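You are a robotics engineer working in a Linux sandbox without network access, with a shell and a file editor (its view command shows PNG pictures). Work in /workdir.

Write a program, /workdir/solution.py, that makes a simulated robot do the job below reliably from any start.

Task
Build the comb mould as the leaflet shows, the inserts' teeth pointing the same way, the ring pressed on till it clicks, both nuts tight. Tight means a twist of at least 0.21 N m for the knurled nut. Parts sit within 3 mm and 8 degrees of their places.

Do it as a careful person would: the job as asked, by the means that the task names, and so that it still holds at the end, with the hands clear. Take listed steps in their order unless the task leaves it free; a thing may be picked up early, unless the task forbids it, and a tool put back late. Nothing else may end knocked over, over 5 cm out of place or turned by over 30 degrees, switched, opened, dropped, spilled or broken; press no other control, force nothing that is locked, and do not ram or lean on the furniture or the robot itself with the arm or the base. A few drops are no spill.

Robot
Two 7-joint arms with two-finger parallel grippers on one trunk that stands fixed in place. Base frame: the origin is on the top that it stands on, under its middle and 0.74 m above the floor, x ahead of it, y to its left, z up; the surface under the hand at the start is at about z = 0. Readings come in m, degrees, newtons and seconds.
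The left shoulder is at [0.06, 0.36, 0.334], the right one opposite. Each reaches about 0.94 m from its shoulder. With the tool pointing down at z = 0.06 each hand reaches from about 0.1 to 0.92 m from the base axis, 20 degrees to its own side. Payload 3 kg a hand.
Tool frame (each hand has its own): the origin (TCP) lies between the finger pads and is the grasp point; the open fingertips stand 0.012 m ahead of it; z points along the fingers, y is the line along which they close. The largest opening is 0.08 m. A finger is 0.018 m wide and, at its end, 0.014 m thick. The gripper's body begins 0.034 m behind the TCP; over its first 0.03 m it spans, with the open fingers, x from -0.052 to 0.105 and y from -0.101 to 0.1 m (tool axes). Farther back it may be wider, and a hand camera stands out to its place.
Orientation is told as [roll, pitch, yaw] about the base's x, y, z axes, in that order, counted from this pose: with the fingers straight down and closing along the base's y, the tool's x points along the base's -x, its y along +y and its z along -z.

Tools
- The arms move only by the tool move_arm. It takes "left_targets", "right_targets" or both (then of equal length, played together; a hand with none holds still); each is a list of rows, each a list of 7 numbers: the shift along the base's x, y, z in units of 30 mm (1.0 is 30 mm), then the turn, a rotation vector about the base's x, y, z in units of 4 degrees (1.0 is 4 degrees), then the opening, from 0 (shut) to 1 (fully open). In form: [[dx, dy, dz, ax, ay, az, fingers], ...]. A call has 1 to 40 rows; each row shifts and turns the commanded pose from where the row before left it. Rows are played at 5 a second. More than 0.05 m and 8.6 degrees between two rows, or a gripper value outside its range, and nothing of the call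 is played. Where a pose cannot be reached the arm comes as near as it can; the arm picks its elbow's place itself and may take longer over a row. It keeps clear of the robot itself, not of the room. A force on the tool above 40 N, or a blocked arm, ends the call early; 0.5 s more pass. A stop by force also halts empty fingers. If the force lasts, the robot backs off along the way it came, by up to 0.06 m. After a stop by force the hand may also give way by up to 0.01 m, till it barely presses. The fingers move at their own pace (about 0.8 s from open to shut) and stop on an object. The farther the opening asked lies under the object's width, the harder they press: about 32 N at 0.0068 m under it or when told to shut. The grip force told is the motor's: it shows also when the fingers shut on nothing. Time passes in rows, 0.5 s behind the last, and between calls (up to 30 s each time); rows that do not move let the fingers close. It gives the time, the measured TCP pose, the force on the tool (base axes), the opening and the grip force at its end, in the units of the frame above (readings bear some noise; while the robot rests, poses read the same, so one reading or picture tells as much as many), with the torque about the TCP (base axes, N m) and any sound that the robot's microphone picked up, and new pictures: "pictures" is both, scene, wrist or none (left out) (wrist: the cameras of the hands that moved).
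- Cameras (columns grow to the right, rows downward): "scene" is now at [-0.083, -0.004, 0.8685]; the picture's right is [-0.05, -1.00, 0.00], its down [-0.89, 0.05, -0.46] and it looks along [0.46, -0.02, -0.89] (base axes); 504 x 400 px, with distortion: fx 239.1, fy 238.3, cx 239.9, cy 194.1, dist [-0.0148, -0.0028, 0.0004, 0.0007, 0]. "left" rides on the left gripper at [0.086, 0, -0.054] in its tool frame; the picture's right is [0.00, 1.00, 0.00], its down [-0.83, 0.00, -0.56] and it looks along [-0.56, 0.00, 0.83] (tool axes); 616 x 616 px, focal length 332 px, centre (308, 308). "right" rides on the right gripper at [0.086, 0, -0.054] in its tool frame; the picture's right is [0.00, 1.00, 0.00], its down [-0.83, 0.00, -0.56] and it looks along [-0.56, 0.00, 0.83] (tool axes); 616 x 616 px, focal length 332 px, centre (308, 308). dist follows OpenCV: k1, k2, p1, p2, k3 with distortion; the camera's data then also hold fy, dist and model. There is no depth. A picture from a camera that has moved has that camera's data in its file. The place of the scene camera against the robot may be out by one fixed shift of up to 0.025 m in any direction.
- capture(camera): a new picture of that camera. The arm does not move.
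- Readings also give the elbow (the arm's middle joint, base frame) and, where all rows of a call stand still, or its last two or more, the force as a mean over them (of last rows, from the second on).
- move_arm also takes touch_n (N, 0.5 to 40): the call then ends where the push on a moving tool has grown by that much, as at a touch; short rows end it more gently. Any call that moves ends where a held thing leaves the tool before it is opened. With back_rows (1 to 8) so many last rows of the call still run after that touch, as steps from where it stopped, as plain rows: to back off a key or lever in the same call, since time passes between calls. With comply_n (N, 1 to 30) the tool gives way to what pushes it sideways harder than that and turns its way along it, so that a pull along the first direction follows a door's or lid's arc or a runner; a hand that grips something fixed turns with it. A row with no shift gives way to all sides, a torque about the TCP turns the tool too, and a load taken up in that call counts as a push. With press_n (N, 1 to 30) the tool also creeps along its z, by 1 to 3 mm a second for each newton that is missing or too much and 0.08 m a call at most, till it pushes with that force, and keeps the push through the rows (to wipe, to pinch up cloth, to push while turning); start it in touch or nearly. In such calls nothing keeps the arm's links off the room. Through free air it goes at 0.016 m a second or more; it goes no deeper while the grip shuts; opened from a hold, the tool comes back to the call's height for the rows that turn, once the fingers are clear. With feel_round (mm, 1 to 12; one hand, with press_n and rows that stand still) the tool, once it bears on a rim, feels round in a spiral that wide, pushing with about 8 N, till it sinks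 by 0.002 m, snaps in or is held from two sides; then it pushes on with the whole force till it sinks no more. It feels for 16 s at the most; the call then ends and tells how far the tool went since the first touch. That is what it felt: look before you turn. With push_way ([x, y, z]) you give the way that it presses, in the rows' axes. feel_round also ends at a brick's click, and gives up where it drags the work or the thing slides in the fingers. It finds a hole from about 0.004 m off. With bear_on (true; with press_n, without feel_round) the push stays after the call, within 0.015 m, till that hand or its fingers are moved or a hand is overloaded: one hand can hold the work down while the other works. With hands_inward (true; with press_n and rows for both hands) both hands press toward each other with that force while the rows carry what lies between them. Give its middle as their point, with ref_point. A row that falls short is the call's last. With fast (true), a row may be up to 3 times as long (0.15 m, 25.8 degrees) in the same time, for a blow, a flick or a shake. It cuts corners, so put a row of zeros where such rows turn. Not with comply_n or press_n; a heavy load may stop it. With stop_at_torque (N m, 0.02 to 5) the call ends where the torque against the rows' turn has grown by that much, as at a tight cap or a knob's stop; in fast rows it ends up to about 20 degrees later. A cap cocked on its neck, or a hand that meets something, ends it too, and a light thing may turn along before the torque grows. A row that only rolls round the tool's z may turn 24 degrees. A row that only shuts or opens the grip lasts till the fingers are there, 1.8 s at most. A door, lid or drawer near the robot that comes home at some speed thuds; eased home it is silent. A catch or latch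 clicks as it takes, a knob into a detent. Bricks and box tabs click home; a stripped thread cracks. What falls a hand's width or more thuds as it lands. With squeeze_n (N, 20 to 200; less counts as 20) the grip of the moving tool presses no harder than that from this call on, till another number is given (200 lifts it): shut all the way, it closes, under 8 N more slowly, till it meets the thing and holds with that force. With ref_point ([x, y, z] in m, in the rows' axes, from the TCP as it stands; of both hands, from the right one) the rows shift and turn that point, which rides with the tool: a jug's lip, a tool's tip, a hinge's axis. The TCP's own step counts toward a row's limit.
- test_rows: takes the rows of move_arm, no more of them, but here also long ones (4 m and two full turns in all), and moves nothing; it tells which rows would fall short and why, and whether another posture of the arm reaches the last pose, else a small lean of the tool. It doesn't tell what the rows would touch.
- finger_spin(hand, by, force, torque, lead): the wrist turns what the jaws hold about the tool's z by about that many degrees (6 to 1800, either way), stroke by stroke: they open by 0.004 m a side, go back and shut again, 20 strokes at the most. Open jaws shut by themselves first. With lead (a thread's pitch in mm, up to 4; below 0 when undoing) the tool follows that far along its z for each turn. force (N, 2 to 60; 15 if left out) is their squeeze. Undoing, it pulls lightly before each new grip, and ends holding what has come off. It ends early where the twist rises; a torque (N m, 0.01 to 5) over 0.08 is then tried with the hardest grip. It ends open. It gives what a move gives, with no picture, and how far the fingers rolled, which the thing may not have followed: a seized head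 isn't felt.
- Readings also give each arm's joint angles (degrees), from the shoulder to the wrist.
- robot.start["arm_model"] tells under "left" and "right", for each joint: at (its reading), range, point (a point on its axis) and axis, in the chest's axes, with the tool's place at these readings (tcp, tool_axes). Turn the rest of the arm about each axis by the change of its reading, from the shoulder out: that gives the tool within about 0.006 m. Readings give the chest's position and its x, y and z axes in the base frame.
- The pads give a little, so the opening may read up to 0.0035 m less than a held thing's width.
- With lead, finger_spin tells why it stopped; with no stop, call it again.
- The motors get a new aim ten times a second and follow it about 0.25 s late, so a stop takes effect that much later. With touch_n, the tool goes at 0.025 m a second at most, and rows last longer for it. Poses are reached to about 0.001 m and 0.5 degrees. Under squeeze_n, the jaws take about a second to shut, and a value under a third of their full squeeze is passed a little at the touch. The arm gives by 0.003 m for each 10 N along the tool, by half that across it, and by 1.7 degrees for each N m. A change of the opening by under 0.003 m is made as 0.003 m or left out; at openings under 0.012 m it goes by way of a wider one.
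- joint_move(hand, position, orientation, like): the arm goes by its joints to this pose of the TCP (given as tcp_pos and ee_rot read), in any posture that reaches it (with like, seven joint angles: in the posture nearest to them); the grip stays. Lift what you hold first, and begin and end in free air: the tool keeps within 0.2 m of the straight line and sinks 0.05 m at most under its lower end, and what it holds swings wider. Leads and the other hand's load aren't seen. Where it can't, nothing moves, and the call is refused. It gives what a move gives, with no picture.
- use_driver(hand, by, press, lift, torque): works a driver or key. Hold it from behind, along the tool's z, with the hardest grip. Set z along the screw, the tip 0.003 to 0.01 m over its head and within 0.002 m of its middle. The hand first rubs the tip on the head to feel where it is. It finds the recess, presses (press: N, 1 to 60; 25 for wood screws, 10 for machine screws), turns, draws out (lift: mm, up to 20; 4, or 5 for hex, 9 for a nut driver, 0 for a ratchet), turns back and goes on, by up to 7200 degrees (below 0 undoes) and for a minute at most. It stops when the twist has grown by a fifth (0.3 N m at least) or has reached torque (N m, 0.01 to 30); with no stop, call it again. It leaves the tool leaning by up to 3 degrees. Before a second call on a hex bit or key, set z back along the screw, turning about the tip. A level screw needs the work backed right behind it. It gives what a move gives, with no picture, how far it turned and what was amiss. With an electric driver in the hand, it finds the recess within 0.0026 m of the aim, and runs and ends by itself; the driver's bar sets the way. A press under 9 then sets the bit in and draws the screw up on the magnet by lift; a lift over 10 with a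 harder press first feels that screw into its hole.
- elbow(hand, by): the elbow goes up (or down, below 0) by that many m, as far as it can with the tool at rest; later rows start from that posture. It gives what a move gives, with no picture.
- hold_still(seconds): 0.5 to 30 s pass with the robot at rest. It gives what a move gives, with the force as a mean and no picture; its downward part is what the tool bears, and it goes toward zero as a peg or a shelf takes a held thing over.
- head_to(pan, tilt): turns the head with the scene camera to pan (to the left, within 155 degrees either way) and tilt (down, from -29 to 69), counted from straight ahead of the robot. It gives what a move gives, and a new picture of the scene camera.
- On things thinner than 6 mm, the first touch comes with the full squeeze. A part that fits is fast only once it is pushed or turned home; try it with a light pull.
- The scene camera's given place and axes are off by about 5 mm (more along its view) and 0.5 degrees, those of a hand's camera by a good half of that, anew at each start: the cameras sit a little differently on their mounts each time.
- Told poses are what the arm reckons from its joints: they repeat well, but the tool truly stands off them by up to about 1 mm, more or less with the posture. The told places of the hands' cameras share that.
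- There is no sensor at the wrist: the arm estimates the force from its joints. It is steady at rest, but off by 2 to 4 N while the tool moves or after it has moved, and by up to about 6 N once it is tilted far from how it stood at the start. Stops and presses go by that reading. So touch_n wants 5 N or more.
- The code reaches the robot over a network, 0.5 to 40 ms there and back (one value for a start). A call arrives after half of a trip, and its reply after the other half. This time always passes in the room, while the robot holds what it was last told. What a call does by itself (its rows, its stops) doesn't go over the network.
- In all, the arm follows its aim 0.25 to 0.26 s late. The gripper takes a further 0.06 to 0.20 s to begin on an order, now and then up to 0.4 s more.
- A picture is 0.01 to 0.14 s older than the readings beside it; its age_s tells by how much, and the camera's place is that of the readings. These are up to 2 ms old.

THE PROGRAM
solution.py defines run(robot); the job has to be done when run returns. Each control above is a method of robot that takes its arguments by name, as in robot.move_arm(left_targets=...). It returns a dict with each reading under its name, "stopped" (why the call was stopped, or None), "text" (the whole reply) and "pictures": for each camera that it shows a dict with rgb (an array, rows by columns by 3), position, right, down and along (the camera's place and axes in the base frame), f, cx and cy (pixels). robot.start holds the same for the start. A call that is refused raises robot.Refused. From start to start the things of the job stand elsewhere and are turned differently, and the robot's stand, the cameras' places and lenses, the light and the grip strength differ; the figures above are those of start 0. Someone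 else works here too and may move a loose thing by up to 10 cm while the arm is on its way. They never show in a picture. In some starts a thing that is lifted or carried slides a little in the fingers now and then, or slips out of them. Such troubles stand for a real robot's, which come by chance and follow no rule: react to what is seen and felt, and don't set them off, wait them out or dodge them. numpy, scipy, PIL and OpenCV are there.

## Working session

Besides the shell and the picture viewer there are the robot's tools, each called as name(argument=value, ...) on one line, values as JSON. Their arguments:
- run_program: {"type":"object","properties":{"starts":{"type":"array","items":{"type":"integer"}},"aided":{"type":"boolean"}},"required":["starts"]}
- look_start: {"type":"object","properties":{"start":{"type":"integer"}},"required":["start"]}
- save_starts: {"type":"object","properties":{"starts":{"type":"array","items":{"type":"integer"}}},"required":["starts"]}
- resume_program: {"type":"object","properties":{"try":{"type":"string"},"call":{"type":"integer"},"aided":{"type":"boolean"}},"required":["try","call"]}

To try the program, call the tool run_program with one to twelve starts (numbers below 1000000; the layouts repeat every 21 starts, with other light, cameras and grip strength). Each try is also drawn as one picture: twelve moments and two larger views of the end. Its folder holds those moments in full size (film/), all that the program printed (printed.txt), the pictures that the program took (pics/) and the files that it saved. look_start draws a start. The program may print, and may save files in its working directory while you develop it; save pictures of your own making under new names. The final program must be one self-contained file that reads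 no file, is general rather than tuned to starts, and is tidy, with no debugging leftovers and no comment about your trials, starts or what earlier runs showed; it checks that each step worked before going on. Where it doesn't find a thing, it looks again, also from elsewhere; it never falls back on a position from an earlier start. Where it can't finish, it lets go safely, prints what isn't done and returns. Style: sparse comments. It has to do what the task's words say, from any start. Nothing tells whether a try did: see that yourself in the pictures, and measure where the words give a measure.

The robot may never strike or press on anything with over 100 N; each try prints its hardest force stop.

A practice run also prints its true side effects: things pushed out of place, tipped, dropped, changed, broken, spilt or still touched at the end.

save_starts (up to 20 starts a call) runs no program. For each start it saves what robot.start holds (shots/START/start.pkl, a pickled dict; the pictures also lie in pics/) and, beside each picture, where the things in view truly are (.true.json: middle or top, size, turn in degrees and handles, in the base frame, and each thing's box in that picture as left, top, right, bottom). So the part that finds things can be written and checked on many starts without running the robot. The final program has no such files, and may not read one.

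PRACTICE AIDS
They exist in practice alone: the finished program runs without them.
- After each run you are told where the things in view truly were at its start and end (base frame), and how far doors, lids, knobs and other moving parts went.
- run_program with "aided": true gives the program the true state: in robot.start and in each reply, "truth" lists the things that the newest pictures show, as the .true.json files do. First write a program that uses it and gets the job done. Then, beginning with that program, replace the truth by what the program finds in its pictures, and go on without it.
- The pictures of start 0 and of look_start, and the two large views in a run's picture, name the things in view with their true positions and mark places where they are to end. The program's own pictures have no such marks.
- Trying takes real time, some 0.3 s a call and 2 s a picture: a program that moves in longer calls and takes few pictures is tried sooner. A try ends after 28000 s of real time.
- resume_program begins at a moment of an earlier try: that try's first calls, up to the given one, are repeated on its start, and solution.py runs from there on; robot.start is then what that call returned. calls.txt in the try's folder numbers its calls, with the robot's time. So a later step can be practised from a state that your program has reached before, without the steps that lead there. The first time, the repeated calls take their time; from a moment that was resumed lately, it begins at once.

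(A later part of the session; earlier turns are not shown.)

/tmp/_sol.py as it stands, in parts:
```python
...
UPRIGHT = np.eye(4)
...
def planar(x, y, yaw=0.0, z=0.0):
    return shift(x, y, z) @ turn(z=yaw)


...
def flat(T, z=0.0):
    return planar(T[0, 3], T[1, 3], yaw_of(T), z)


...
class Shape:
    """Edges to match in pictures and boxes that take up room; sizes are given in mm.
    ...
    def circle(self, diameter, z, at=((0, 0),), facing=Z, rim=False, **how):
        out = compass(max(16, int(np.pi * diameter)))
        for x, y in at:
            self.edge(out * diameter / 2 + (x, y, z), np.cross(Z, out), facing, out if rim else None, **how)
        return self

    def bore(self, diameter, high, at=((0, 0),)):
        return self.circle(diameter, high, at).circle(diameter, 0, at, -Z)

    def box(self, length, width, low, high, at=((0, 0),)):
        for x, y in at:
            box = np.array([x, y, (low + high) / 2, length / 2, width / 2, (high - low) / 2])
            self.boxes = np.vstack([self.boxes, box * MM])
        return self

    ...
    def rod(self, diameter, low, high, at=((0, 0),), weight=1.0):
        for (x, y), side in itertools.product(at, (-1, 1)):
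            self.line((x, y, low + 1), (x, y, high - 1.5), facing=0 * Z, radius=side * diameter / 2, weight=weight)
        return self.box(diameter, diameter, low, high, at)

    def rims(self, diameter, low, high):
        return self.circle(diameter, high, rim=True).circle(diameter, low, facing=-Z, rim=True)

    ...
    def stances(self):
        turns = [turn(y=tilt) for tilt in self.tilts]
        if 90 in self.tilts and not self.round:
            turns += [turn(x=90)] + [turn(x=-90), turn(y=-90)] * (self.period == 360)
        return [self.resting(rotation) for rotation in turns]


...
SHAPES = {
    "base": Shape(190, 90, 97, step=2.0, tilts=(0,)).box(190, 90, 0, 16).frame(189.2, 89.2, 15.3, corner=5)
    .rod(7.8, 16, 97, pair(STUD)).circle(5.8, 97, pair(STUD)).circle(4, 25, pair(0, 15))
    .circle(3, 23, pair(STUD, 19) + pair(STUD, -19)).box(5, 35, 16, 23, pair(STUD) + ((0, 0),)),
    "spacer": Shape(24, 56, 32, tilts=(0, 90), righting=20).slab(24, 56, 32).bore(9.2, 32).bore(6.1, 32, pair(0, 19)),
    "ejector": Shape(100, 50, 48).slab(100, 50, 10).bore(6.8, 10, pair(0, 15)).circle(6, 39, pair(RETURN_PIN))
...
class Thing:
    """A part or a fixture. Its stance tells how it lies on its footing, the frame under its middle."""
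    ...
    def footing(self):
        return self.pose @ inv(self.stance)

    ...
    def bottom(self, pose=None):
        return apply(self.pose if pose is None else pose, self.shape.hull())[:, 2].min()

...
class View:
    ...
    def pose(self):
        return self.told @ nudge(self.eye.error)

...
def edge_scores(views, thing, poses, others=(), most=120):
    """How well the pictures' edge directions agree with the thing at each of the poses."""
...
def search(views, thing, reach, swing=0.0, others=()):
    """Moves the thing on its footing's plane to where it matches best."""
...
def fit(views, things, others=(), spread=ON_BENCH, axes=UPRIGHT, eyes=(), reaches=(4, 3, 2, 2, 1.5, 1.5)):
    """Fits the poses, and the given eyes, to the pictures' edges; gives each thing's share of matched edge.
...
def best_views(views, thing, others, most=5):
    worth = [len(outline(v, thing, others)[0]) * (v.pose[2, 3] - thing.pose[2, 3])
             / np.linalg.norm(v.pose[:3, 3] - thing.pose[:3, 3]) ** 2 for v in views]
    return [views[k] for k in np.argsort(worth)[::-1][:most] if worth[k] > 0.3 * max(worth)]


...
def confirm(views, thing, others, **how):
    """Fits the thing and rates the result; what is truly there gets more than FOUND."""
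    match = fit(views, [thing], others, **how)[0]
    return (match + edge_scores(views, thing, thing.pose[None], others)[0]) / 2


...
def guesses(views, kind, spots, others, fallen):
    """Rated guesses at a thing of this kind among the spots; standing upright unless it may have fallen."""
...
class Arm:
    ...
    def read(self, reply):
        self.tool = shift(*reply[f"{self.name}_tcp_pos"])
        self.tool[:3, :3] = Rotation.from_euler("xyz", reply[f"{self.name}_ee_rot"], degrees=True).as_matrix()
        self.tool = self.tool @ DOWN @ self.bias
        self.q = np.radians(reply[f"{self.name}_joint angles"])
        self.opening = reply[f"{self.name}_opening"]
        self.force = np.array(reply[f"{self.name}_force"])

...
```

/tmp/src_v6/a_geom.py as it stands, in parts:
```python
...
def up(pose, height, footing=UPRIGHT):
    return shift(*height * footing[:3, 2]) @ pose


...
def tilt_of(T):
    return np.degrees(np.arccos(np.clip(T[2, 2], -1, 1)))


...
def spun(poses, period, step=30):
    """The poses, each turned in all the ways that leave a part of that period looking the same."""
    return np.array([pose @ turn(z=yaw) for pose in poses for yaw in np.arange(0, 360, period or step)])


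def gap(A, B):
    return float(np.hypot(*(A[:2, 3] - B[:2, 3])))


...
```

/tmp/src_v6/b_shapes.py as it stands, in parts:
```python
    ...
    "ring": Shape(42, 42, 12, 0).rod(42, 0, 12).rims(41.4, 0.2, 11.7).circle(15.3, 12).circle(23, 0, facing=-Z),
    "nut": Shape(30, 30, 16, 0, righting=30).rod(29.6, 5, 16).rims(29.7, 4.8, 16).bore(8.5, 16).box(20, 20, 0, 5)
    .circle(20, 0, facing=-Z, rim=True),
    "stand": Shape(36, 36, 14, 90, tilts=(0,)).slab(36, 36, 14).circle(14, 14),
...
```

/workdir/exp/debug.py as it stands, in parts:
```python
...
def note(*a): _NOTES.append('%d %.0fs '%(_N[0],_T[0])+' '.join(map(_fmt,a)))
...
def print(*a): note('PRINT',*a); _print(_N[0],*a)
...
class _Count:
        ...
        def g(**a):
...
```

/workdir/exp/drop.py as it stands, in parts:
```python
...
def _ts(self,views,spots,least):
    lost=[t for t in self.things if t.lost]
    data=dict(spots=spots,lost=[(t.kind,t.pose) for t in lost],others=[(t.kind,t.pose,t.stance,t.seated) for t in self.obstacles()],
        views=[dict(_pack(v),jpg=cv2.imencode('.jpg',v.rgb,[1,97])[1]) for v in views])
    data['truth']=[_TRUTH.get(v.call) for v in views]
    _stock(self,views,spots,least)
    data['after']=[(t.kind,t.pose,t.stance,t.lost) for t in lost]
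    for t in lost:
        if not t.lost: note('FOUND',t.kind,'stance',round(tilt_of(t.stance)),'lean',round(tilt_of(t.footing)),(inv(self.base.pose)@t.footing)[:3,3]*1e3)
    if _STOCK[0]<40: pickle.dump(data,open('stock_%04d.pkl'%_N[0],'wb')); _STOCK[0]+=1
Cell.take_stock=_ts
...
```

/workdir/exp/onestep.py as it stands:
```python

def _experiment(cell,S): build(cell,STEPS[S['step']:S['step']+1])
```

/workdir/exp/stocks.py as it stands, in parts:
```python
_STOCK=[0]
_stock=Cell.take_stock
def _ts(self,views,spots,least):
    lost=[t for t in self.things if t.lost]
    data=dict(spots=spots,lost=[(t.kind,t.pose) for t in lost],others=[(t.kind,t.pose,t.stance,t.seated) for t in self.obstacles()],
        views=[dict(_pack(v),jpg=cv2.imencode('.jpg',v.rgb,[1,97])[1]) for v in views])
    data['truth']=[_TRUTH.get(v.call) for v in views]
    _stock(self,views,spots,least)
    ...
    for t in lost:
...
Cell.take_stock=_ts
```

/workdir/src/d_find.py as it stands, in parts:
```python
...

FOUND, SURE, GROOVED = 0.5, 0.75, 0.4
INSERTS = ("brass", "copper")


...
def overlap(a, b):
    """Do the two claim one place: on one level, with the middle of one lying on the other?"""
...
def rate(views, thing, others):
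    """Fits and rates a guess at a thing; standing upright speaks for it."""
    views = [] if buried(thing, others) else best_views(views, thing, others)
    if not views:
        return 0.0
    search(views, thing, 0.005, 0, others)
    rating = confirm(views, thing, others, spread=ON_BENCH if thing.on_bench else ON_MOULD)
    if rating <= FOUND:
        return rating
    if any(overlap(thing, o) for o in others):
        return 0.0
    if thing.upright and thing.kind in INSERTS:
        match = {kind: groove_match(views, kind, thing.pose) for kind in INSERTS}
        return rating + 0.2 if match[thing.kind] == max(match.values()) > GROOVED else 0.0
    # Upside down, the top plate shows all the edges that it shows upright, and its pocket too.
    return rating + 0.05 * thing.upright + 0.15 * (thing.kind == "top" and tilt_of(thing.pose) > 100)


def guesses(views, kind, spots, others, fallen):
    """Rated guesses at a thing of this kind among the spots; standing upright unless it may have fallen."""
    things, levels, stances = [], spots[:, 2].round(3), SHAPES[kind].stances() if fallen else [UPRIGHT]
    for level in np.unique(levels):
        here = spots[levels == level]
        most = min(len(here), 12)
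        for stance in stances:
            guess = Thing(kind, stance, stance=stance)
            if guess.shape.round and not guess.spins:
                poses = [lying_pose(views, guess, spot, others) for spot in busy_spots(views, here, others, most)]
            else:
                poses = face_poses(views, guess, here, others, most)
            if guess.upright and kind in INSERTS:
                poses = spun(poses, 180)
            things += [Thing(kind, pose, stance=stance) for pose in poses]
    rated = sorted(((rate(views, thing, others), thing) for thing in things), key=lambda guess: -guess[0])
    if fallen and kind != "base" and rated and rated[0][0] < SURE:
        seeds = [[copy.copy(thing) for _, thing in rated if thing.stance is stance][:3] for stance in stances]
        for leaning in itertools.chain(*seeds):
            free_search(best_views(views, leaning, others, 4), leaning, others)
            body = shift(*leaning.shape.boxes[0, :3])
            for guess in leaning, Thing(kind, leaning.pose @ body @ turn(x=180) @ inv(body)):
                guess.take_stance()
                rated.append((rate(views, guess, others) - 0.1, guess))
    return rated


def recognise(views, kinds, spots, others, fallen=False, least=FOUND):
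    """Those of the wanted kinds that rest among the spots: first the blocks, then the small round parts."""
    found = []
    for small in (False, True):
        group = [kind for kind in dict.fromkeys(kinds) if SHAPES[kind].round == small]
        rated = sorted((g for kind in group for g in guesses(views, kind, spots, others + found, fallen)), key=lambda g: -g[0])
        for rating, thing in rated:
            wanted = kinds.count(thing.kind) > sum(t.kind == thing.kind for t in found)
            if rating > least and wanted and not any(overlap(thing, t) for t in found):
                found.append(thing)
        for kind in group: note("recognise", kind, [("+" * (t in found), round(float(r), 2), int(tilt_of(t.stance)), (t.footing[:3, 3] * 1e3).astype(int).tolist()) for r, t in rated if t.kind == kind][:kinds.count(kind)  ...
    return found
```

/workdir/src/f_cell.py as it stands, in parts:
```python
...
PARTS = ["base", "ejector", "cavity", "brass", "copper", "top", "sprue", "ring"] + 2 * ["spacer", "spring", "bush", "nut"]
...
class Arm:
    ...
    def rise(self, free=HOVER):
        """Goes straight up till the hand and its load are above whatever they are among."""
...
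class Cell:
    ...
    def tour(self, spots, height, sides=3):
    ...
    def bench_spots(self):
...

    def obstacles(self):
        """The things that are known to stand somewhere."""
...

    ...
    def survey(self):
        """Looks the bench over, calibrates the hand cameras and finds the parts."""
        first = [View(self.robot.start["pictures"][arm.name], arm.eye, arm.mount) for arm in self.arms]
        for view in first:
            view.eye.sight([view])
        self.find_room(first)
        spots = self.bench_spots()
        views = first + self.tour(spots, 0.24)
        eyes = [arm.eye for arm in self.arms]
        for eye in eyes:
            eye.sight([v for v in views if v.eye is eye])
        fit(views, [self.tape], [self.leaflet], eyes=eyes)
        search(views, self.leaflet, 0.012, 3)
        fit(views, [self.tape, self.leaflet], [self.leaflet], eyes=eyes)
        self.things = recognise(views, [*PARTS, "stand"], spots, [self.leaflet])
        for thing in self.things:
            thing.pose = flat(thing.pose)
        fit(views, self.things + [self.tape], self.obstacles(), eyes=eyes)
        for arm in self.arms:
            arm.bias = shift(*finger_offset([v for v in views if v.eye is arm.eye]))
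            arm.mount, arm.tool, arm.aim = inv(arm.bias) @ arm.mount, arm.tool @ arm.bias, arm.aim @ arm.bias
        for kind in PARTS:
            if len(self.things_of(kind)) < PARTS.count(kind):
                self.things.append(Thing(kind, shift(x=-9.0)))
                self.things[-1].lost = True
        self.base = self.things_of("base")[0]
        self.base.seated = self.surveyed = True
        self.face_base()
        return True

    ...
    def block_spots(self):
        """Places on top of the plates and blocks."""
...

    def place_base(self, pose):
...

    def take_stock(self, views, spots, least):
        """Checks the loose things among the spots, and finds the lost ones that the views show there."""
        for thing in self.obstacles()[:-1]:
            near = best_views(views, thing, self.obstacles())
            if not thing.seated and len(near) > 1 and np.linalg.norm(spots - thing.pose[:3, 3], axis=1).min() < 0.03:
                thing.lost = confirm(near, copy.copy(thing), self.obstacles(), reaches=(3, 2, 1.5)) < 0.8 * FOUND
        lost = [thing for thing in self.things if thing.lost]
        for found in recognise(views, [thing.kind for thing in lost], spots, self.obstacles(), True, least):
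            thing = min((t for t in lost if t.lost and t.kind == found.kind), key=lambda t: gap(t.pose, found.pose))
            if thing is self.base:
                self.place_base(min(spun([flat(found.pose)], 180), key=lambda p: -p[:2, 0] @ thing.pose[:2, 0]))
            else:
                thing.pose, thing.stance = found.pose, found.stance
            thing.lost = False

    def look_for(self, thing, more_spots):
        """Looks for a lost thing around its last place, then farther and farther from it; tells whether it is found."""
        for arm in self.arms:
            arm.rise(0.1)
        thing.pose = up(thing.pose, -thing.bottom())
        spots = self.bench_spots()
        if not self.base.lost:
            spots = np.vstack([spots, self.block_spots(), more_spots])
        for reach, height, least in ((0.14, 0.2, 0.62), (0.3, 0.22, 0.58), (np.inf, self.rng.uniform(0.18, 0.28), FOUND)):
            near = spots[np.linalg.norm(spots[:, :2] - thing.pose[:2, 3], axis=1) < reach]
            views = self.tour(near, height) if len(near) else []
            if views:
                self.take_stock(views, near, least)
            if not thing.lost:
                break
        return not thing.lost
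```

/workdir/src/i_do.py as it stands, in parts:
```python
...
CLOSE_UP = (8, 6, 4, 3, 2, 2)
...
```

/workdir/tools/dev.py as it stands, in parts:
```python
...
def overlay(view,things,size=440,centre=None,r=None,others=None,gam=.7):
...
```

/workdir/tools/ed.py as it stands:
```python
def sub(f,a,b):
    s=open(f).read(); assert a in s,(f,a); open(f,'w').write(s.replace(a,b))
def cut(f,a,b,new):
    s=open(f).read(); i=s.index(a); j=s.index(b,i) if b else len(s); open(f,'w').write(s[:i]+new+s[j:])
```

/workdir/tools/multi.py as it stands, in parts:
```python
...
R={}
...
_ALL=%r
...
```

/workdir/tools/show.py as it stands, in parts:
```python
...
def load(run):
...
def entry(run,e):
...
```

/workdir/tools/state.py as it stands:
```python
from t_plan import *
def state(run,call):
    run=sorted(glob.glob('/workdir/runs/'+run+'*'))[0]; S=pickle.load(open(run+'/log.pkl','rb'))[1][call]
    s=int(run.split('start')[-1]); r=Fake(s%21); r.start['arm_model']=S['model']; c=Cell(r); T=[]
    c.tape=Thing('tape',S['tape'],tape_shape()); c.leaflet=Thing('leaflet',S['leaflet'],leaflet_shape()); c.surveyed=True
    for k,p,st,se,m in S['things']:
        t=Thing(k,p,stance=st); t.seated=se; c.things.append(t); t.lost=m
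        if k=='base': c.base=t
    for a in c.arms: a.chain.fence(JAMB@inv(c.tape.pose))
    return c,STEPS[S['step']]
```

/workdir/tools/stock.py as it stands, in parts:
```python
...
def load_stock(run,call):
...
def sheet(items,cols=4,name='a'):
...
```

```bash
cd /workdir/runs; awk '$1>=1200 && $1<=1680' 052_start55/notes.txt | grep -vE "DEVIATES|checkpoint|spun" | cut -c1-230 | head -60; grep spun 052_start55/notes.txt | awk '$1>=1200' | cut -c1-200 | head -8; echo; awk '$1>=705' 052_start60/notes.txt | grep -vE "DEVIATES|checkpoint" | cut -c1-230 | head -30
```

```text
1202 2239s held 28.6 30
1206 2246s SLIP test nut [ 58.8 -47.7 117. ] 0.0809
1206 2246s PRINT Trying again: the nut was let go.
1219 2260s recognise nut [('', 0.61, 0, [227, -29, -4]), ('', 0.61, 0, [227, -31, 0]), ('', 0.59, 180, [227, -30, 0])]
1252 2337s recognise nut [('+', 0.62, 0, [228, -29, 0]), ('', 0.59, 0, [226, -28, -3]), ('', 0.55, 180, [227, -30, 0])]
1252 2337s FOUND nut stance 0 lean 0 [  65.3 -130.9   -1. ]
1252 2337s == nut direct left 4 0
1263 2379s base 0.81 (-0.2 0.0 0.1|0.0 0.0 -0.2)
1270 2385s see nut 0.55 [227.2 -30.   -2.4]
1273 2389s held 28.9 30
1279 2395s base 0.82 (0.1 -0.0 0.1|0.0 0.0 0.0)
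1279 2395s grip 0.33  (0.2 -0.0 -0.2|-0.0 -0.8 0.0)
1281 2397s down [ 0.2 -0.2  7.3] [ 0.7 -1.5  1.1]
1386 2793s base 0.81 (-1.5 -0.1 -0.0|0.0 0.0 0.0)
1386 2793s seen 0.53
1386 2793s SEAT True (0.9 -0.1 -3.9|-1.0 -0.8 134.2)
1386 2793s == nut direct left 4.2 0
1393 2802s see nut 0.54 [ 324.1 -117.9   82.3]
1396 2806s held 28.9 30
1500 3201s base 0.78 (0.4 0.1 -0.1|0.0 0.0 0.0)
1500 3201s seen 0.40
1500 3201s PRINT Trying again: the nut isn't on its seat.
1514 3224s recognise nut [('+', 0.74, 0, [324, -118, 79]), ('', 0.74, 0, [324, -118, 79]), ('', 0.74, 0, [324, -118, 79])]
1514 3224s FOUND nut stance 0 lean 3 [68.7  0.7 79.2]
1514 3224s == nut fetch right 4.7 37
1521 3264s see nut 0.73 [ 324.6 -118.3   79.3]
1524 3268s held 28.9 30
1529 3276s put down -3.94 [ 497.1 -151.4    0. ]
1531 3279s == nut direct right 3.6 0
1542 3292s base 0.81 (1.4 0.0 -0.0|0.0 0.0 0.2)
1548 3297s see nut 0.61 [ 498.5 -151.4   -2.3]
1551 3301s held 29.2 30
1557 3307s base 0.81 (-0.0 0.1 -0.0|0.0 0.0 -0.1)
1557 3307s grip 0.38  (-0.1 0.0 -0.2|-0.0 -0.5 0.0)
1559 3310s down [0.1 0.3 6.5] [ 1.1  0.6 -1. ]
1660 3701s base 0.78 (0.5 0.2 -0.2|0.0 0.0 0.0)
1660 3701s seen 0.35
1660 3701s PRINT Trying again: the nut isn't on its seat.
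1673 3718s recognise nut [('+', 0.7, 0, [325, -117, 78]), ('', 0.7, 0, [325, -117, 78]), ('', 0.7, 0, [325, -117, 78])]
1673 3718s FOUND nut stance 0 lean 0 [65.3  0.  78.7]
1673 3718s == nut fetch right 4.6 35
1680 3757s see nut 0.68 [ 325.9 -117.2   78.8]
1285 2410s spun [ 33  23  26 127 -19  32 -37] [ 0.6  1.7 -0.6] 130 None
1288 2423s spun [ 28  25  30 127 -23  33 -47] [ 0.9  1.6 -0.3] 130 None
1291 2436s spun [ 27  25  31 127 -24  33 -50] [ 1.8  1.6 -0.3] 130 None
1294 2448s spun [ 27  25  32 127 -24  33 -49] [2.  2.2 0.3] 130 None
1297 2461s spun [ 27  25  32 127 -25  33 -49] [1.3 1.6 0. ] 130 None
1300 2473s spun [ 26  25  32 127 -25  33 -49] [ 1.3  1.9 -0.7] 130 None
1303 2485s spun [ 26  25  32 127 -25  33 -49] [1.1 1.3 0.1] 130 None
1306 2498s spun [ 26  25  33 127 -25  33 -49] [ 0.8  1.1 -0.1] 130 None

705 1097s see sprue 0.77 [688.3  47.5  -0.6]
708 1102s held 20.3 22
711 1109s SLIP test sprue [ 77.   46.2 117. ] 0.13
711 1109s PRINT Trying again: the sprue was let go.
722 1124s recognise sprue [('+', 0.72, 63, [620, 21, 4]), ('', 0.69, 0, [616, 12, 15]), ('', 0.61, 63, [612, 9, 29])]
722 1124s FOUND sprue stance 63 lean 9 [89.  -2.5  5.1]
722 1124s SEAT False (80.3 -3.5 -61.3|-3.2 72.2 4.5)
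722 1124s == shove sprue [ 10.4 129.6   0. ] True
726 1158s see sprue 0.67 [610.8  25.8  11.2]
726 1158s PRINT Trying again: the sprue has moved a little.
726 1158s == shove sprue [ 10.4 129.6   0. ] True
729 1190s see sprue 0.80 [611.4  32.9  11.2]
729 1190s PRINT Trying again: the sprue has moved a little.
729 1190s == shove sprue [ 5.6 69.8  0. ] True
732 1222s see sprue 0.81 [611.5  38.   11.1]
732 1222s PRINT Trying again: the sprue has moved a little.
732 1222s == shove sprue [ 10.4 129.6   0. ] True
735 1253s see sprue 0.84 [611.6  37.4  11.1]
751 1286s recognise sprue [('', 0.48, 63, [584, 147, 0]), ('', 0.48, 63, [584, 147, 0]), ('', 0.48, 63, [584, 147, 0])]
781 1356s recognise sprue [('', 0.47, 129, [356, 247, 12]), ('', 0.47, 89, [498, 54, 47]), ('', 0.47, 63, [585, 147, 0])]
840 1471s recognise sprue [('', 0.48, 63, [300, 221, 0]), ('', 0.48, 63, [584, 147, 0]), ('', 0.46, 89, [481, 60, 14])]
840 1471s PRINT Trying again: the sprue can't be found.
850 1516s recognise sprue [('', 0.47, 63, [584, 147, 0]), ('', 0.44, 63, [559, 64, 13]), ('', 0.43, 129, [597, 54, 14])]
879 1587s recognise sprue [('', 0.47, 129, [354, 247, 12]), ('', 0.46, 89, [503, 52, 47]), ('', 0.44, 63, [584, 147, 0])]
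942 1704s recognise sprue [('', 0.49, 63, [507, 64, 46]), ('', 0.49, 63, [585, 147, 0]), ('', 0.45, 63, [562, 60, 3])]
942 1704s PRINT can't be found
```

```bash
cd /workdir/tools; cat > t_tmp.py <<'E'
from stock import *
I=[]
d,V,O,T=load_stock('052_start55',1252); print([x for (k,_),x in T.items() if k=='nut'][:3])
t=Thing('nut',planar(.228,-.0295)@SHAPES['nut'].stances()[2],stance=SHAPES['nut'].stances()[2]); B=best_views(V,t,O,4); confirm(B,t,O); print(t.footing[:3,3])
for v in B[:2]: I.append(overlay(v,[t],330,others=O)); I.append(overlay(v,[],330,centre=t,others=O))
d,V,O,T=load_stock('052_start60',751); print([x for (k,_),x in T.items() if k=='sprue'][:2])
G=sorted(guesses(V,'sprue',d['spots'],O,True),key=lambda g:-g[0]); t=G[0][1]; B=best_views(V,t,O,5)
print([(round(fit([v],[copy.copy(t)],O,reaches=(1.5,))[0],2),round(edge_scores([v],t,t.pose[None],O)[0],2)) for v in B])
for v in B[:4]: I.append(overlay(v,[t],330,others=O)); I.append(overlay(v,[],330,centre=t,others=O))
sheet(I)
E
python t_tmp.py
```

```text
[{'name': 'knurled nut', 'centre': [0.414, -0.019, 0.092], 'size': [0.03, 0.03, 0.016], 'yaw': 15.0, 'tilt': 0, 'foot_top_z': [0.084, 0.1]}, {'name': 'knurled nut', 'centre': [0.228, -0.03, 0.008], 'size': [0.03, 0.03, 0.016], 'yaw': -19.0, 'tilt': 180, 'foot_top_z': [0.0, 0.016]}]
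[ 0.23 -0.03  0.  ]
[{'name': 'sprue bush', 'centre': [0.586, 0.147, 0.01], 'size': [0.022, 0.022, 0.023], 'yaw': -139.0, 'tilt': 63, 'foot_top_z': [-0.008, 0.028]}]
[(np.float64(0.6), np.float64(0.35)), (np.float64(0.67), np.float64(0.27)), (np.float64(0.72), np.float64(0.26))]
```

View /workdir/v/a.jpg

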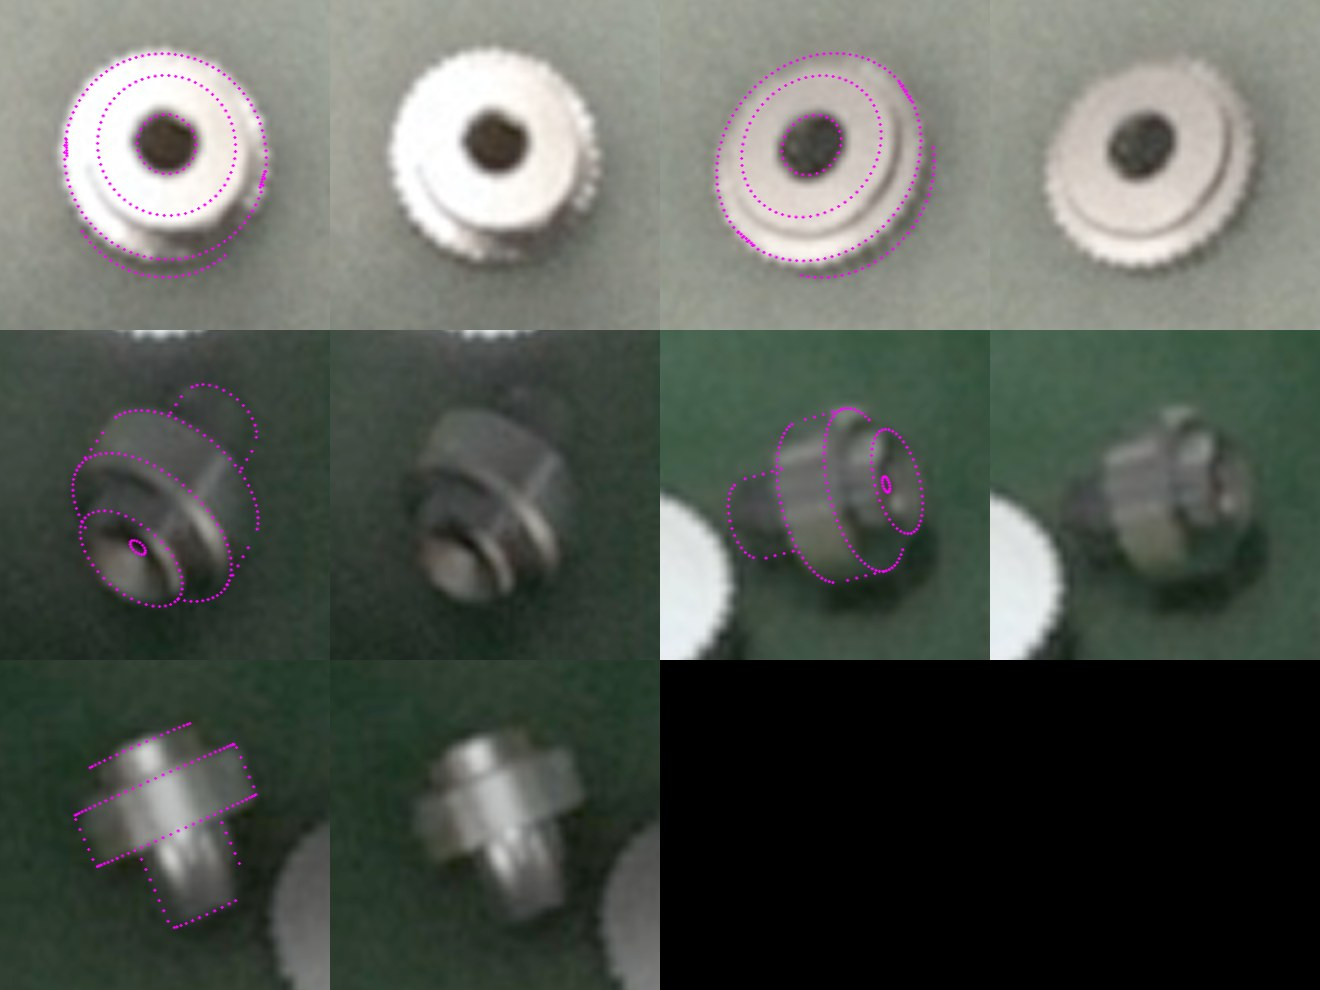

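```bash
cd /workdir/tools; cat > t_tmp.py <<'E'
from stock import *
def nut(D,h,rim=29.7):
    return Shape(30, 30, 16, 0, righting=30).rod(29.6, h, 16).rims(rim, h-.2, 16).bore(8.5, 16).box(D, D, 0, h).circle(D, 0, facing=-Z, rim=True)
for call in (1219,1252):
  d,V,O,T=load_stock('052_start55',call)
  for h in (3,4,5,6):
    row=[]
    for D in (20,22,23,24,25):
        s=nut(D,h); st=s.stances()[2]; t=Thing('nut',planar(.228,-.0295)@st,shape=s,stance=st); B=best_views(V,t,O,5); row.append(round(confirm(B,t,O),2))
    print(call,len(B),h,*row)
  t=Thing('nut',planar(.228,-.0295)); print('upright',confirm(B,t,O))
E
python t_tmp.py; python - <<'E'
import pickle
L=pickle.load(open('/workdir/runs/052_start55/log.pkl','rb'))[0]
print([(l['call'],round(l['rating'],2),len(l['views'])) for l in L if l['kind']=='nut' and 'reaches' in l['how']][:20])
E
```

```text
1219 4 3 0.57 0.64 0.65 0.64 0.65
1219 4 4 0.59 0.66 0.68 0.67 0.67
1219 4 5 0.59 0.67 0.69 0.69 0.69
1219 4 6 0.58 0.66 0.69 0.69 0.69
upright 0.5137786813509224
1252 5 3 0.52 0.59 0.62 0.62 0.6
1252 5 4 0.54 0.61 0.63 0.64 0.62
1252 5 5 0.55 0.62 0.64 0.64 0.63
1252 5 6 0.55 0.62 0.64 0.64 0.63
upright 0.566084156491982
[(816, np.float64(0.74), 4), (848, np.float64(0.8), 5), (848, np.float64(0.63), 5), (924, np.float64(0.76), 5), (924, np.float64(0.8), 5), (1099, np.float64(0.7), 2), (1107, np.float64(0.65), 1), (1183, np.float64(0.7), 3), (1199, np.float64(0.8), 2), (1270, np.float64(0.55), 2), (1279, np.float64(0.33), 1), (1386, np.float64(0.53), 3), (1393, np.float64(0.54), 2), (1500, np.float64(0.4), 3), (1521, np.float64(0.73), 2), (1548, np.float64(0.61), 2), (1557, np.float64(0.38), 1), (1660, np.float64(0.35), 2), (1680, np.float64(0.68), 2), (1707, np.float64(0.53), 2)]
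```

```bash
cd /workdir/tools; cat > t_tmp.py <<'E'
from stock import *
import show
def nut(D,h,rim=29.7):
    return Shape(30, 30, 16, 0, righting=30).rod(29.6, h, 16).rims(rim, h-.2, 16).bore(8.5, 16).box(D, D, 0, h).circle(D, 0, facing=-Z, rim=True)
run,L,S=show.load('052_start55'); I=[]
for c in (1270,1548):
    e=[e for e in L if e['call']==c and e['kind']=='nut'][-1]; V,t0,O=show.entry(run,e)
    for h in (4,5,6):
        row=[]
        for D in (22,23,23.5,24,25):
            s=nut(D,h); st=s.stances()[2]; t=Thing('nut',flat(t0.pose)@st,shape=s,stance=st); row.append(round(confirm(V,t,O,reaches=CLOSE_UP),2))
            if h==5 and D==24: I+=[overlay(v,[t],330,others=O) for v in V]
        print(c,h,*row)
sheet(I)
s=nut(23.6,5)
import glob
for f in sorted(glob.glob('/workdir/runs/0[45]*/stock_*.pkl'))[::3]:
    run=f.split('/')[-2]; call=int(f[-8:-4]); d,V,O,T=load_stock(run,call)
    for (k,_),x in T.items():
        if k=='nut' and x['centre'][2]<.01 and x['tilt'] in (0,180):
            OO=[o for o in O if o.kind!='nut']; out=[]
            for st in (UPRIGHT,s.stances()[2]):
                t=Thing('nut',planar(*x['centre'][:2])@st,shape=s,stance=st); B=best_views(V,t,OO,5)
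                if len(B)>1: search(B,t,.005,0,OO); out.append(confirm(B,t,OO))
            if len(out)==2 and max(out)>.45: print('%s:%d %d %.2f %.2f'%(run[-7:],call,x['tilt'],out[0],out[1]-out[0]),end=' | ')
E
timeout 500 python t_tmp.py
```

```text
Traceback (most recent call last):
  File "/workdir/tools/t_tmp.py", line 7, in <module>
    e=[e for e in L if e['call']==c and e['kind']=='nut'][-1]; V,t0,O=show.entry(run,e)
                                                                      ~~~~~~~~~~^^^^^^^
  File "/workdir/tools/show.py", line 14, in entry
    st=e['stance']; return [view_of(run,d) for d in e['views']],Thing(e['kind'],e['after'].copy(),stance=UPRIGHT if np.allclose(st,UPRIGHT) else st),O
                            ~~~~~~~^^^^^^^
  File "/workdir/tools/show.py", line 10, in view_of
    v=View(dict(right=t[:3,0],down=t[:3,1],along=t[:3,2],position=t[:3,3],f=d['focal'][0],fy=d['focal'][1],cx=d['middle'][0]+.5,cy=d['middle'][1]+.5,rgb=pic_of(run,d['call'])),e,d['mount'])
                                                                                                                                                         ~~~~~~^^^^^^^^^^^^^^^
  File "/workdir/tools/show.py", line 7, in pic_of
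    return cv2.imread(files[calls.index(call)-len(calls)])[...,::-1]
                            ~~~~~~~~~~~^^^^^^
ValueError: 1267 is not in list
```

View /workdir/v/a.jpg

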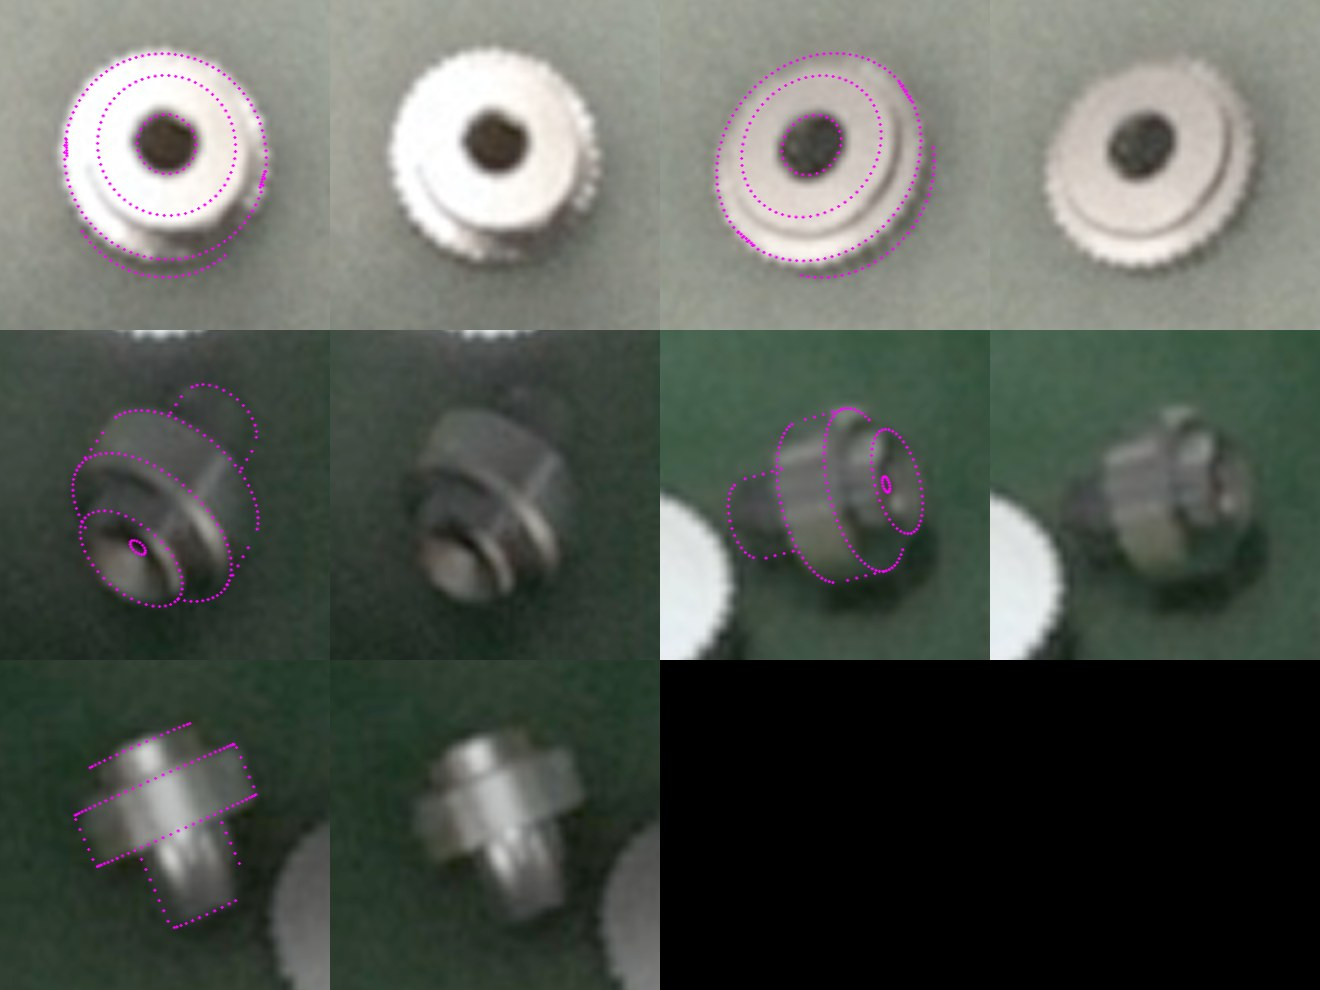

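```bash
cd /workdir/tools; python - <<'E'
s=open('t_tmp.py').read(); i=s.index("run,L,S="); j=s.index("s=nut(23.6"); open('t_tmp.py','w').write(s[:i]+s[j:])
E
timeout 500 python t_tmp.py; df -h /workdir | tail -1
```

```text
start44:105 0 0.75 -0.28 | start44:105 0 0.78 -0.28 | start48:165 0 0.76 -0.29 | start48:357 0 0.76 -0.31 | start48:831 0 0.81 -0.37 | start48:831 0 0.73 -0.24 | start51:121 0 0.73 -0.24 | start51:121 0 0.65 -0.24 | start51:206 0 0.83 -0.35 | start51:206 0 0.76 -0.32 | start53:191 0 0.85 -0.33 | start53:191 0 0.88 -0.33 | start53:457 0 0.80 -0.31 | start53:457 0 0.87 -0.34 | start53:587 0 0.83 -0.32 | start53:587 0 0.87 -0.34 | start53:865 0 0.82 -0.27 | start55:647 0 0.64 -0.16 | start55:647 0 0.75 -0.33 | start58:156 0 0.72 -0.24 | start62:157 0 0.88 -0.35 | start45:302 0 0.82 -0.35 | start46:273 0 0.85 -0.36 | start46:273 0 0.82 -0.33 | start49:340 0 0.75 -0.29 | start49:514 0 0.78 -0.25 | start49:739 0 0.79 -0.29 | start49:1005 0 0.79 -0.30 | start50:225 0 0.81 -0.30 | start50:581 0 0.84 -0.42 | start50:994 0 0.76 -0.39 | start54:139 0 0.86 -0.44 | start57:482 0 0.75 -0.32 | start57:641 0 0.69 -0.29 | start61:89 0 0.83 -0.38 | start61:302 0 0.83 -0.33 | start61:459 0 0.82 -0.32 | start61:459 0 0.82 -0.36 | start61:706 0 0.79 -0.25 | start61:706 0 0.84 -0.27 | start61:907 0 0.82 -0.33 | start61:907 0 0.81 -0.37 | start61:1140 0 0.81 -0.29 | start61:1140 0 0.85 -0.37 | start61:1286 0 0.85 -0.39 | start63:94 0 0.87 -0.31 | start63:94 0 0.86 -0.38 | start45:302 0 0.82 -0.34 | start54:348 0 0.81 -0.26 | start54:348 0 0.75 -0.36 | start49:711 0 0.77 -0.30 | start49:790 0 0.73 -0.34 | start45:378 0 0.83 -0.36 | start45:445 0 0.84 -0.36 | start63:416 0 0.85 -0.34 | start63:548 0 0.84 -0.41 | start44:110 0 0.82 -0.38 | start44:110 0 0.79 -0.35 | start44:670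 0 0.86 -0.37 | start44:670 0 0.80 -0.35 | start48:445 0 0.72 -0.28 | start48:670 0 0.71 -0.25 | start48:670 0 0.79 -0.31 | start48:838 0 0.70 -0.30 | start48:965 0 0.77 -0.34 | start51:130 0 0.82 -0.33 | start51:524 0 0.72 -0.28 | start51:524 0 0.65 -0.24 | start53:167 0 0.81 -0.38 | start53:167 0 0.87 -0.39 | start55:704 0 0.56 -0.09 | start55:704 0 0.70 -0.27 | start55:763 0 0.57 -0.09 | start55:763 0 0.70 -0.27 | start55:924 0 0.77 -0.34 | start55:924 0 0.73 -0.33 | start55:1219 180 0.56 0.13 | start58:509 0 0.76 -0.35 | start58:509 0 0.77 -0.29 | start60:216 0 0.84 -0.42 | start60:781 0 0.60 -0.16 | start60:781 0 0.87 -0.45 | start60:879 0 0.61 -0.18 | start60:879 0 0.86 -0.44 | start62:392 0 0.86 -0.39 | start62:392 0 0.86 -0.42 | start62:742 0 0.89 -0.45 | start62:742 0 0.78 -0.39 | /dev/vda        252G  9.6G   72G  12% /
```

```bash
cd /workdir/tools; cat > /tmp/e.py <<'E'
from ed import *
sub('../src/b_shapes.py','''.bore(8.5, 16).box(20, 20, 0, 5)
    .circle(20, 0, facing=-Z, rim=True),''','''.bore(8.5, 16).box(23, 23, 0, 5)
    .circle(23.6, 0, facing=-Z, rim=True),''')
sub('../src/d_find.py','''FOUND, SURE, GROOVED = 0.5, 0.75, 0.4
INSERTS = ("brass", "copper")
''','''FAINT, FOUND, CLEAR, SURE, GROOVED = 0.42, 0.5, 0.62, 0.75, 0.4
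INSERTS = ("brass", "copper")
# Upside down, these parts show all the edges that they show upright, and a pocket or a hub too.
FLIP_BONUS = {"top": 0.15, "nut": 0.08}
''')
cut('../src/d_find.py','    # Upside down, the top plate','\n\ndef guesses','''    return rating + 0.05 * thing.upright + FLIP_BONUS.get(thing.kind, 0) * (tilt_of(thing.pose) > 100)
''')
sub('../src/d_find.py','''    if rating <= FOUND:
        return rating
''','''    if rating <= FAINT:
        return rating
''')
cut('../src/d_find.py','def recognise(',None,'''def recognise(views, kinds, spots, others, fallen=False, least=FOUND):
    """Those of the wanted kinds that rest among the spots, blocks before small round parts; and the doubtful guesses."""
    found, doubtful = [], []
    for small in (False, True):
        group = [kind for kind in dict.fromkeys(kinds) if SHAPES[kind].round == small]
        rated = [guess for kind in group for guess in guesses(views, kind, spots, others + found, fallen)]
        for rating, thing in sorted(rated, key=lambda guess: -guess[0]):
            wanted = kinds.count(thing.kind) > sum(t.kind == thing.kind for t in found)
            if rating > FAINT and wanted and not any(overlap(thing, t) for t in found):
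                (found if rating > least else doubtful).append(thing)
        for kind in group: note("recognise", kind, [("+" * (t in found), round(float(r), 2), int(tilt_of(t.stance)), (t.footing[:3, 3] * 1e3).astype(int).tolist()) for r, t in sorted(rated, key=lambda g: -g[0]) if t.kind == kind][:kinds.count(kind) + 2])
    return found, doubtful
''')
sub('../src/f_cell.py','self.things = recognise(views, [*PARTS, "stand"], spots, [self.leaflet])','self.things, _ = recognise(views, [*PARTS, "stand"], spots, [self.leaflet])')
cut('../src/f_cell.py','    def take_stock(',None,'''    def take_stock(self, views, spots, least):
        """Checks the loose things among the spots and finds the lost ones there; gives the doubtful guesses."""
        for thing in self.obstacles()[:-1]:
            near = best_views(views, thing, self.obstacles())
            if not thing.seated and len(near) > 1 and np.linalg.norm(spots - thing.pose[:3, 3], axis=1).min() < 0.03:
                thing.lost = confirm(near, copy.copy(thing), self.obstacles(), reaches=(3, 2, 1.5)) < 0.8 * FOUND
        lost = [thing for thing in self.things if thing.lost]
        sightings, doubtful = recognise(views, [thing.kind for thing in lost], spots, self.obstacles(), True, least)
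        for found in sightings:
            thing = min((t for t in lost if t.lost and t.kind == found.kind), key=lambda t: gap(t.pose, found.pose))
            if thing is self.base:
                self.place_base(min(spun([flat(found.pose)], 180), key=lambda p: -p[:2, 0] @ thing.pose[:2, 0]))
            else:
                thing.pose, thing.stance = found.pose, found.stance
            thing.lost = False
        return doubtful

    def look_for(self, thing, more_spots):
        """Looks for a lost thing ever farther from its last place, and closely where it may be; tells whether it is found."""
        for arm in self.arms:
            arm.rise(0.1)
        thing.pose = up(thing.pose, -thing.bottom())
        spots = self.bench_spots()
        if not self.base.lost:
            spots = np.vstack([spots, self.block_spots(), more_spots])
        for reach, height in ((0.14, 0.2), (0.3, 0.22), (np.inf, self.rng.uniform(0.18, 0.28))):
            near = around(spots, thing.pose[:3, 3], reach)
            views = self.tour(near, height) if len(near) else []
            places = [t.middle for t in self.take_stock(views, near, CLEAR) if t.kind == thing.kind] if views else []
            for place in spaced(places, 0.04)[:4]:
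                views = self.tour(place[None], place[2] + 0.08) if thing.lost else []
                if views:
                    self.take_stock(views, around(spots, place, 0.06), FOUND if reach < np.inf else 0.9 * FOUND)
            if not thing.lost:
                return True
        return False
''')
open('../src/a_geom.py','a').write('''

def around(points, place, reach):
    return points[np.linalg.norm(points[:, :2] - place[:2], axis=1) < reach]


def spaced(points, distance):
    """The points, in their order, without those that are close to an earlier one."""
    kept = []
    for point in points:
        if all(np.linalg.norm(point - other) > distance for other in kept):
            kept.append(point)
    return kept
''')
E
PYTHONPATH=. python /tmp/e.py; grep -n "recognise(" *.py ../exp/*.py | cut -c1-140; grep -n "^12[0-2][0-9] " ../runs/052_start55/calls.txt | head -22 | cut -c1-100; grep -n "checkpoint" ../runs/052_start55/notes.txt | awk -F: '{print $2}' | awk '$1>1190 && $1<1300'; grep -n "checkpoint" ../runs/052_start60/notes.txt | awk -F: '{print $2}' | awk '$1>700 && $1<760'; wc -l ../runs/052_start55/calls.txt
```

```text
t_stocks.py:19:        F=recognise(V,[k],d['spots'],O,fallen=True); new=judge(T,k,F[0].pose,False) if F else 'LOST'
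t_survey.py:7:    c.things=recognise(V,PARTS+['stand'],spots,[c.leaflet]); out=[]
1200:1200 2237.7 s move_arm
1201:1201 2239.2 s move_arm
1202:1202 2240.7 s move_arm
1203:1203 2243.3 s joint_move
1204:1204 2244.4 s joint_move
1205:1205 2245.9 s move_arm
1206:1206 2247.9 s move_arm
1207:1207 2249.2 s joint_move
1208:1208 2250.2 s hold_still
1209:1209 2250.2 s capture
1210:1210 2253.6 s joint_move
1211:1211 2254.6 s hold_still
1212:1212 2254.7 s capture
1213:1213 2257.0 s joint_move
1214:1214 2258.0 s hold_still
1215:1215 2258.0 s capture
1216:1216 2259.0 s joint_move
1217:1217 2260.1 s hold_still
1218:1218 2260.1 s capture
1219:1219 2292.4 s joint_move
1220:1220 2294.7 s joint_move
1221:1221 2295.8 s hold_still
1206 2246s checkpoint nut
711 1109s checkpoint sprue
726 1158s checkpoint sprue
729 1190s checkpoint sprue
732 1222s checkpoint sprue
740 1268s checkpoint sprue
2811 ../runs/052_start55/calls.txt
```

```bash
cd /workdir; sed -i 's/F=recognise(V,\[k\],d\[.spots.\],O,fallen=True)/F=recognise(V,[k],d["spots"],O,fallen=True)[0]/' tools/t_stocks.py; sed -i "s/spots,\[c.leaflet\]); out/spots,[c.leaflet])[0]; out/" tools/t_survey.py
sed -i 's/^    _stock(self,views,spots,least)$/    R=_stock(self,views,spots,least)/; s/; _STOCK\[0\]+=1$/; _STOCK[0]+=1\n    return R/' exp/stocks.py exp/drop.py; tail -4 exp/stocks.py | cut -c1-100; grep -E "^7(39|40|41) " runs/052_start60/calls.txt; python tools/multi.py 052_start55:1206 052_start60:740 /workdir/exp/onestep.py /workdir/exp/stocks.py; python -c "import solution"
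```

```text
        if not t.lost: note('FOUND',t.kind,'stance',round(tilt_of(t.stance)),'lean',round(tilt_of(t.
    if _STOCK[0]<40: pickle.dump(data,open('stock_%04d.pkl'%_N[0],'wb')); _STOCK[0]+=1
    return R
Cell.take_stock=_ts
739 1266.6 s move_arm
740 1267.7 s move_arm
741 1269.2 s move_arm
2227 lines
052_start55 1206 2247.9
052_start60 740 1267.7
```

resume_program(try="052_start60", call=740, aided=true)

```text
start 60: the program ran to its end; ended at 1471 s after 83 calls; force stops 0; side effects: none; picture: runs/053_start60/film.png
truly, at the start (base frame, m): mould base middle [0.532, 0.03, 0.049], turned -5.0 degrees; ejector plate middle [0.546, -0.135, 0.024], turned 77.0 degrees; spacer block middle [0.525, 0.166, 0.016], turned 143.0 degrees; return spring middle [0.463, -0.123, 0.011], turned -155.0 degrees; spacer block middle [0.389, 0.06, 0.016], turned 11.0 degrees; return spring middle [0.24, -0.12, 0.011], turned -85.0 degrees; cavity plate middle [0.208, 0.149, 0.008], turned -173.0 degrees; brass comb insert middle [0.367, -0.082, 0.007], turned 128.0 degrees; copper comb insert middle [0.378, 0.137, 0.007], turned 59.0 degrees; guide bush middle [0.614, -0.053, 0.007], turned 123.0 degrees; guide bush middle [0.72, -0.052, 0.007], turned -44.0 degrees; top plate middle [0.771, 0.124, 0.01], turned 5.0 degrees; sprue bush middle [0.688, 0.047, 0.012], turned 155.0 degrees; locating ring middle [0.881, 0.24, 0.006], turned -59.0 degrees; knurled nut middle [0.869, -0.103, 0.008], turned -149.0 degrees; knurled nut middle [0.603, 0.121, 0.008], turned -122.0 degrees
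truly, at the end (base frame, m): mould base middle [0.532, 0.03, 0.049], turned -5.0 degrees; ejector plate middle [0.532, 0.031, 0.04], turned -4.0 degrees; spacer block middle [0.598, 0.025, 0.032], turned 175.0 degrees; spacer block middle [0.466, 0.036, 0.032], turned -5.0 degrees; cavity plate middle [0.532, 0.031, 0.056], turned -5.0 degrees; top plate middle [0.531, 0.031, 0.074], turned -5.0 degrees; sprue bush middle [0.532, 0.031, 0.085], turned -25.0 degrees; locating ring middle [0.881, 0.24, 0.006], turned -59.0 degrees; knurled nut middle [0.869, -0.103, 0.008], turned -149.0 degrees; knurled nut middle [0.603, 0.121, 0.008], turned -123.0 degrees
823 The mould is built.
done ['sta', 'nut', 'rin', 'nut'] []
real s 182
```

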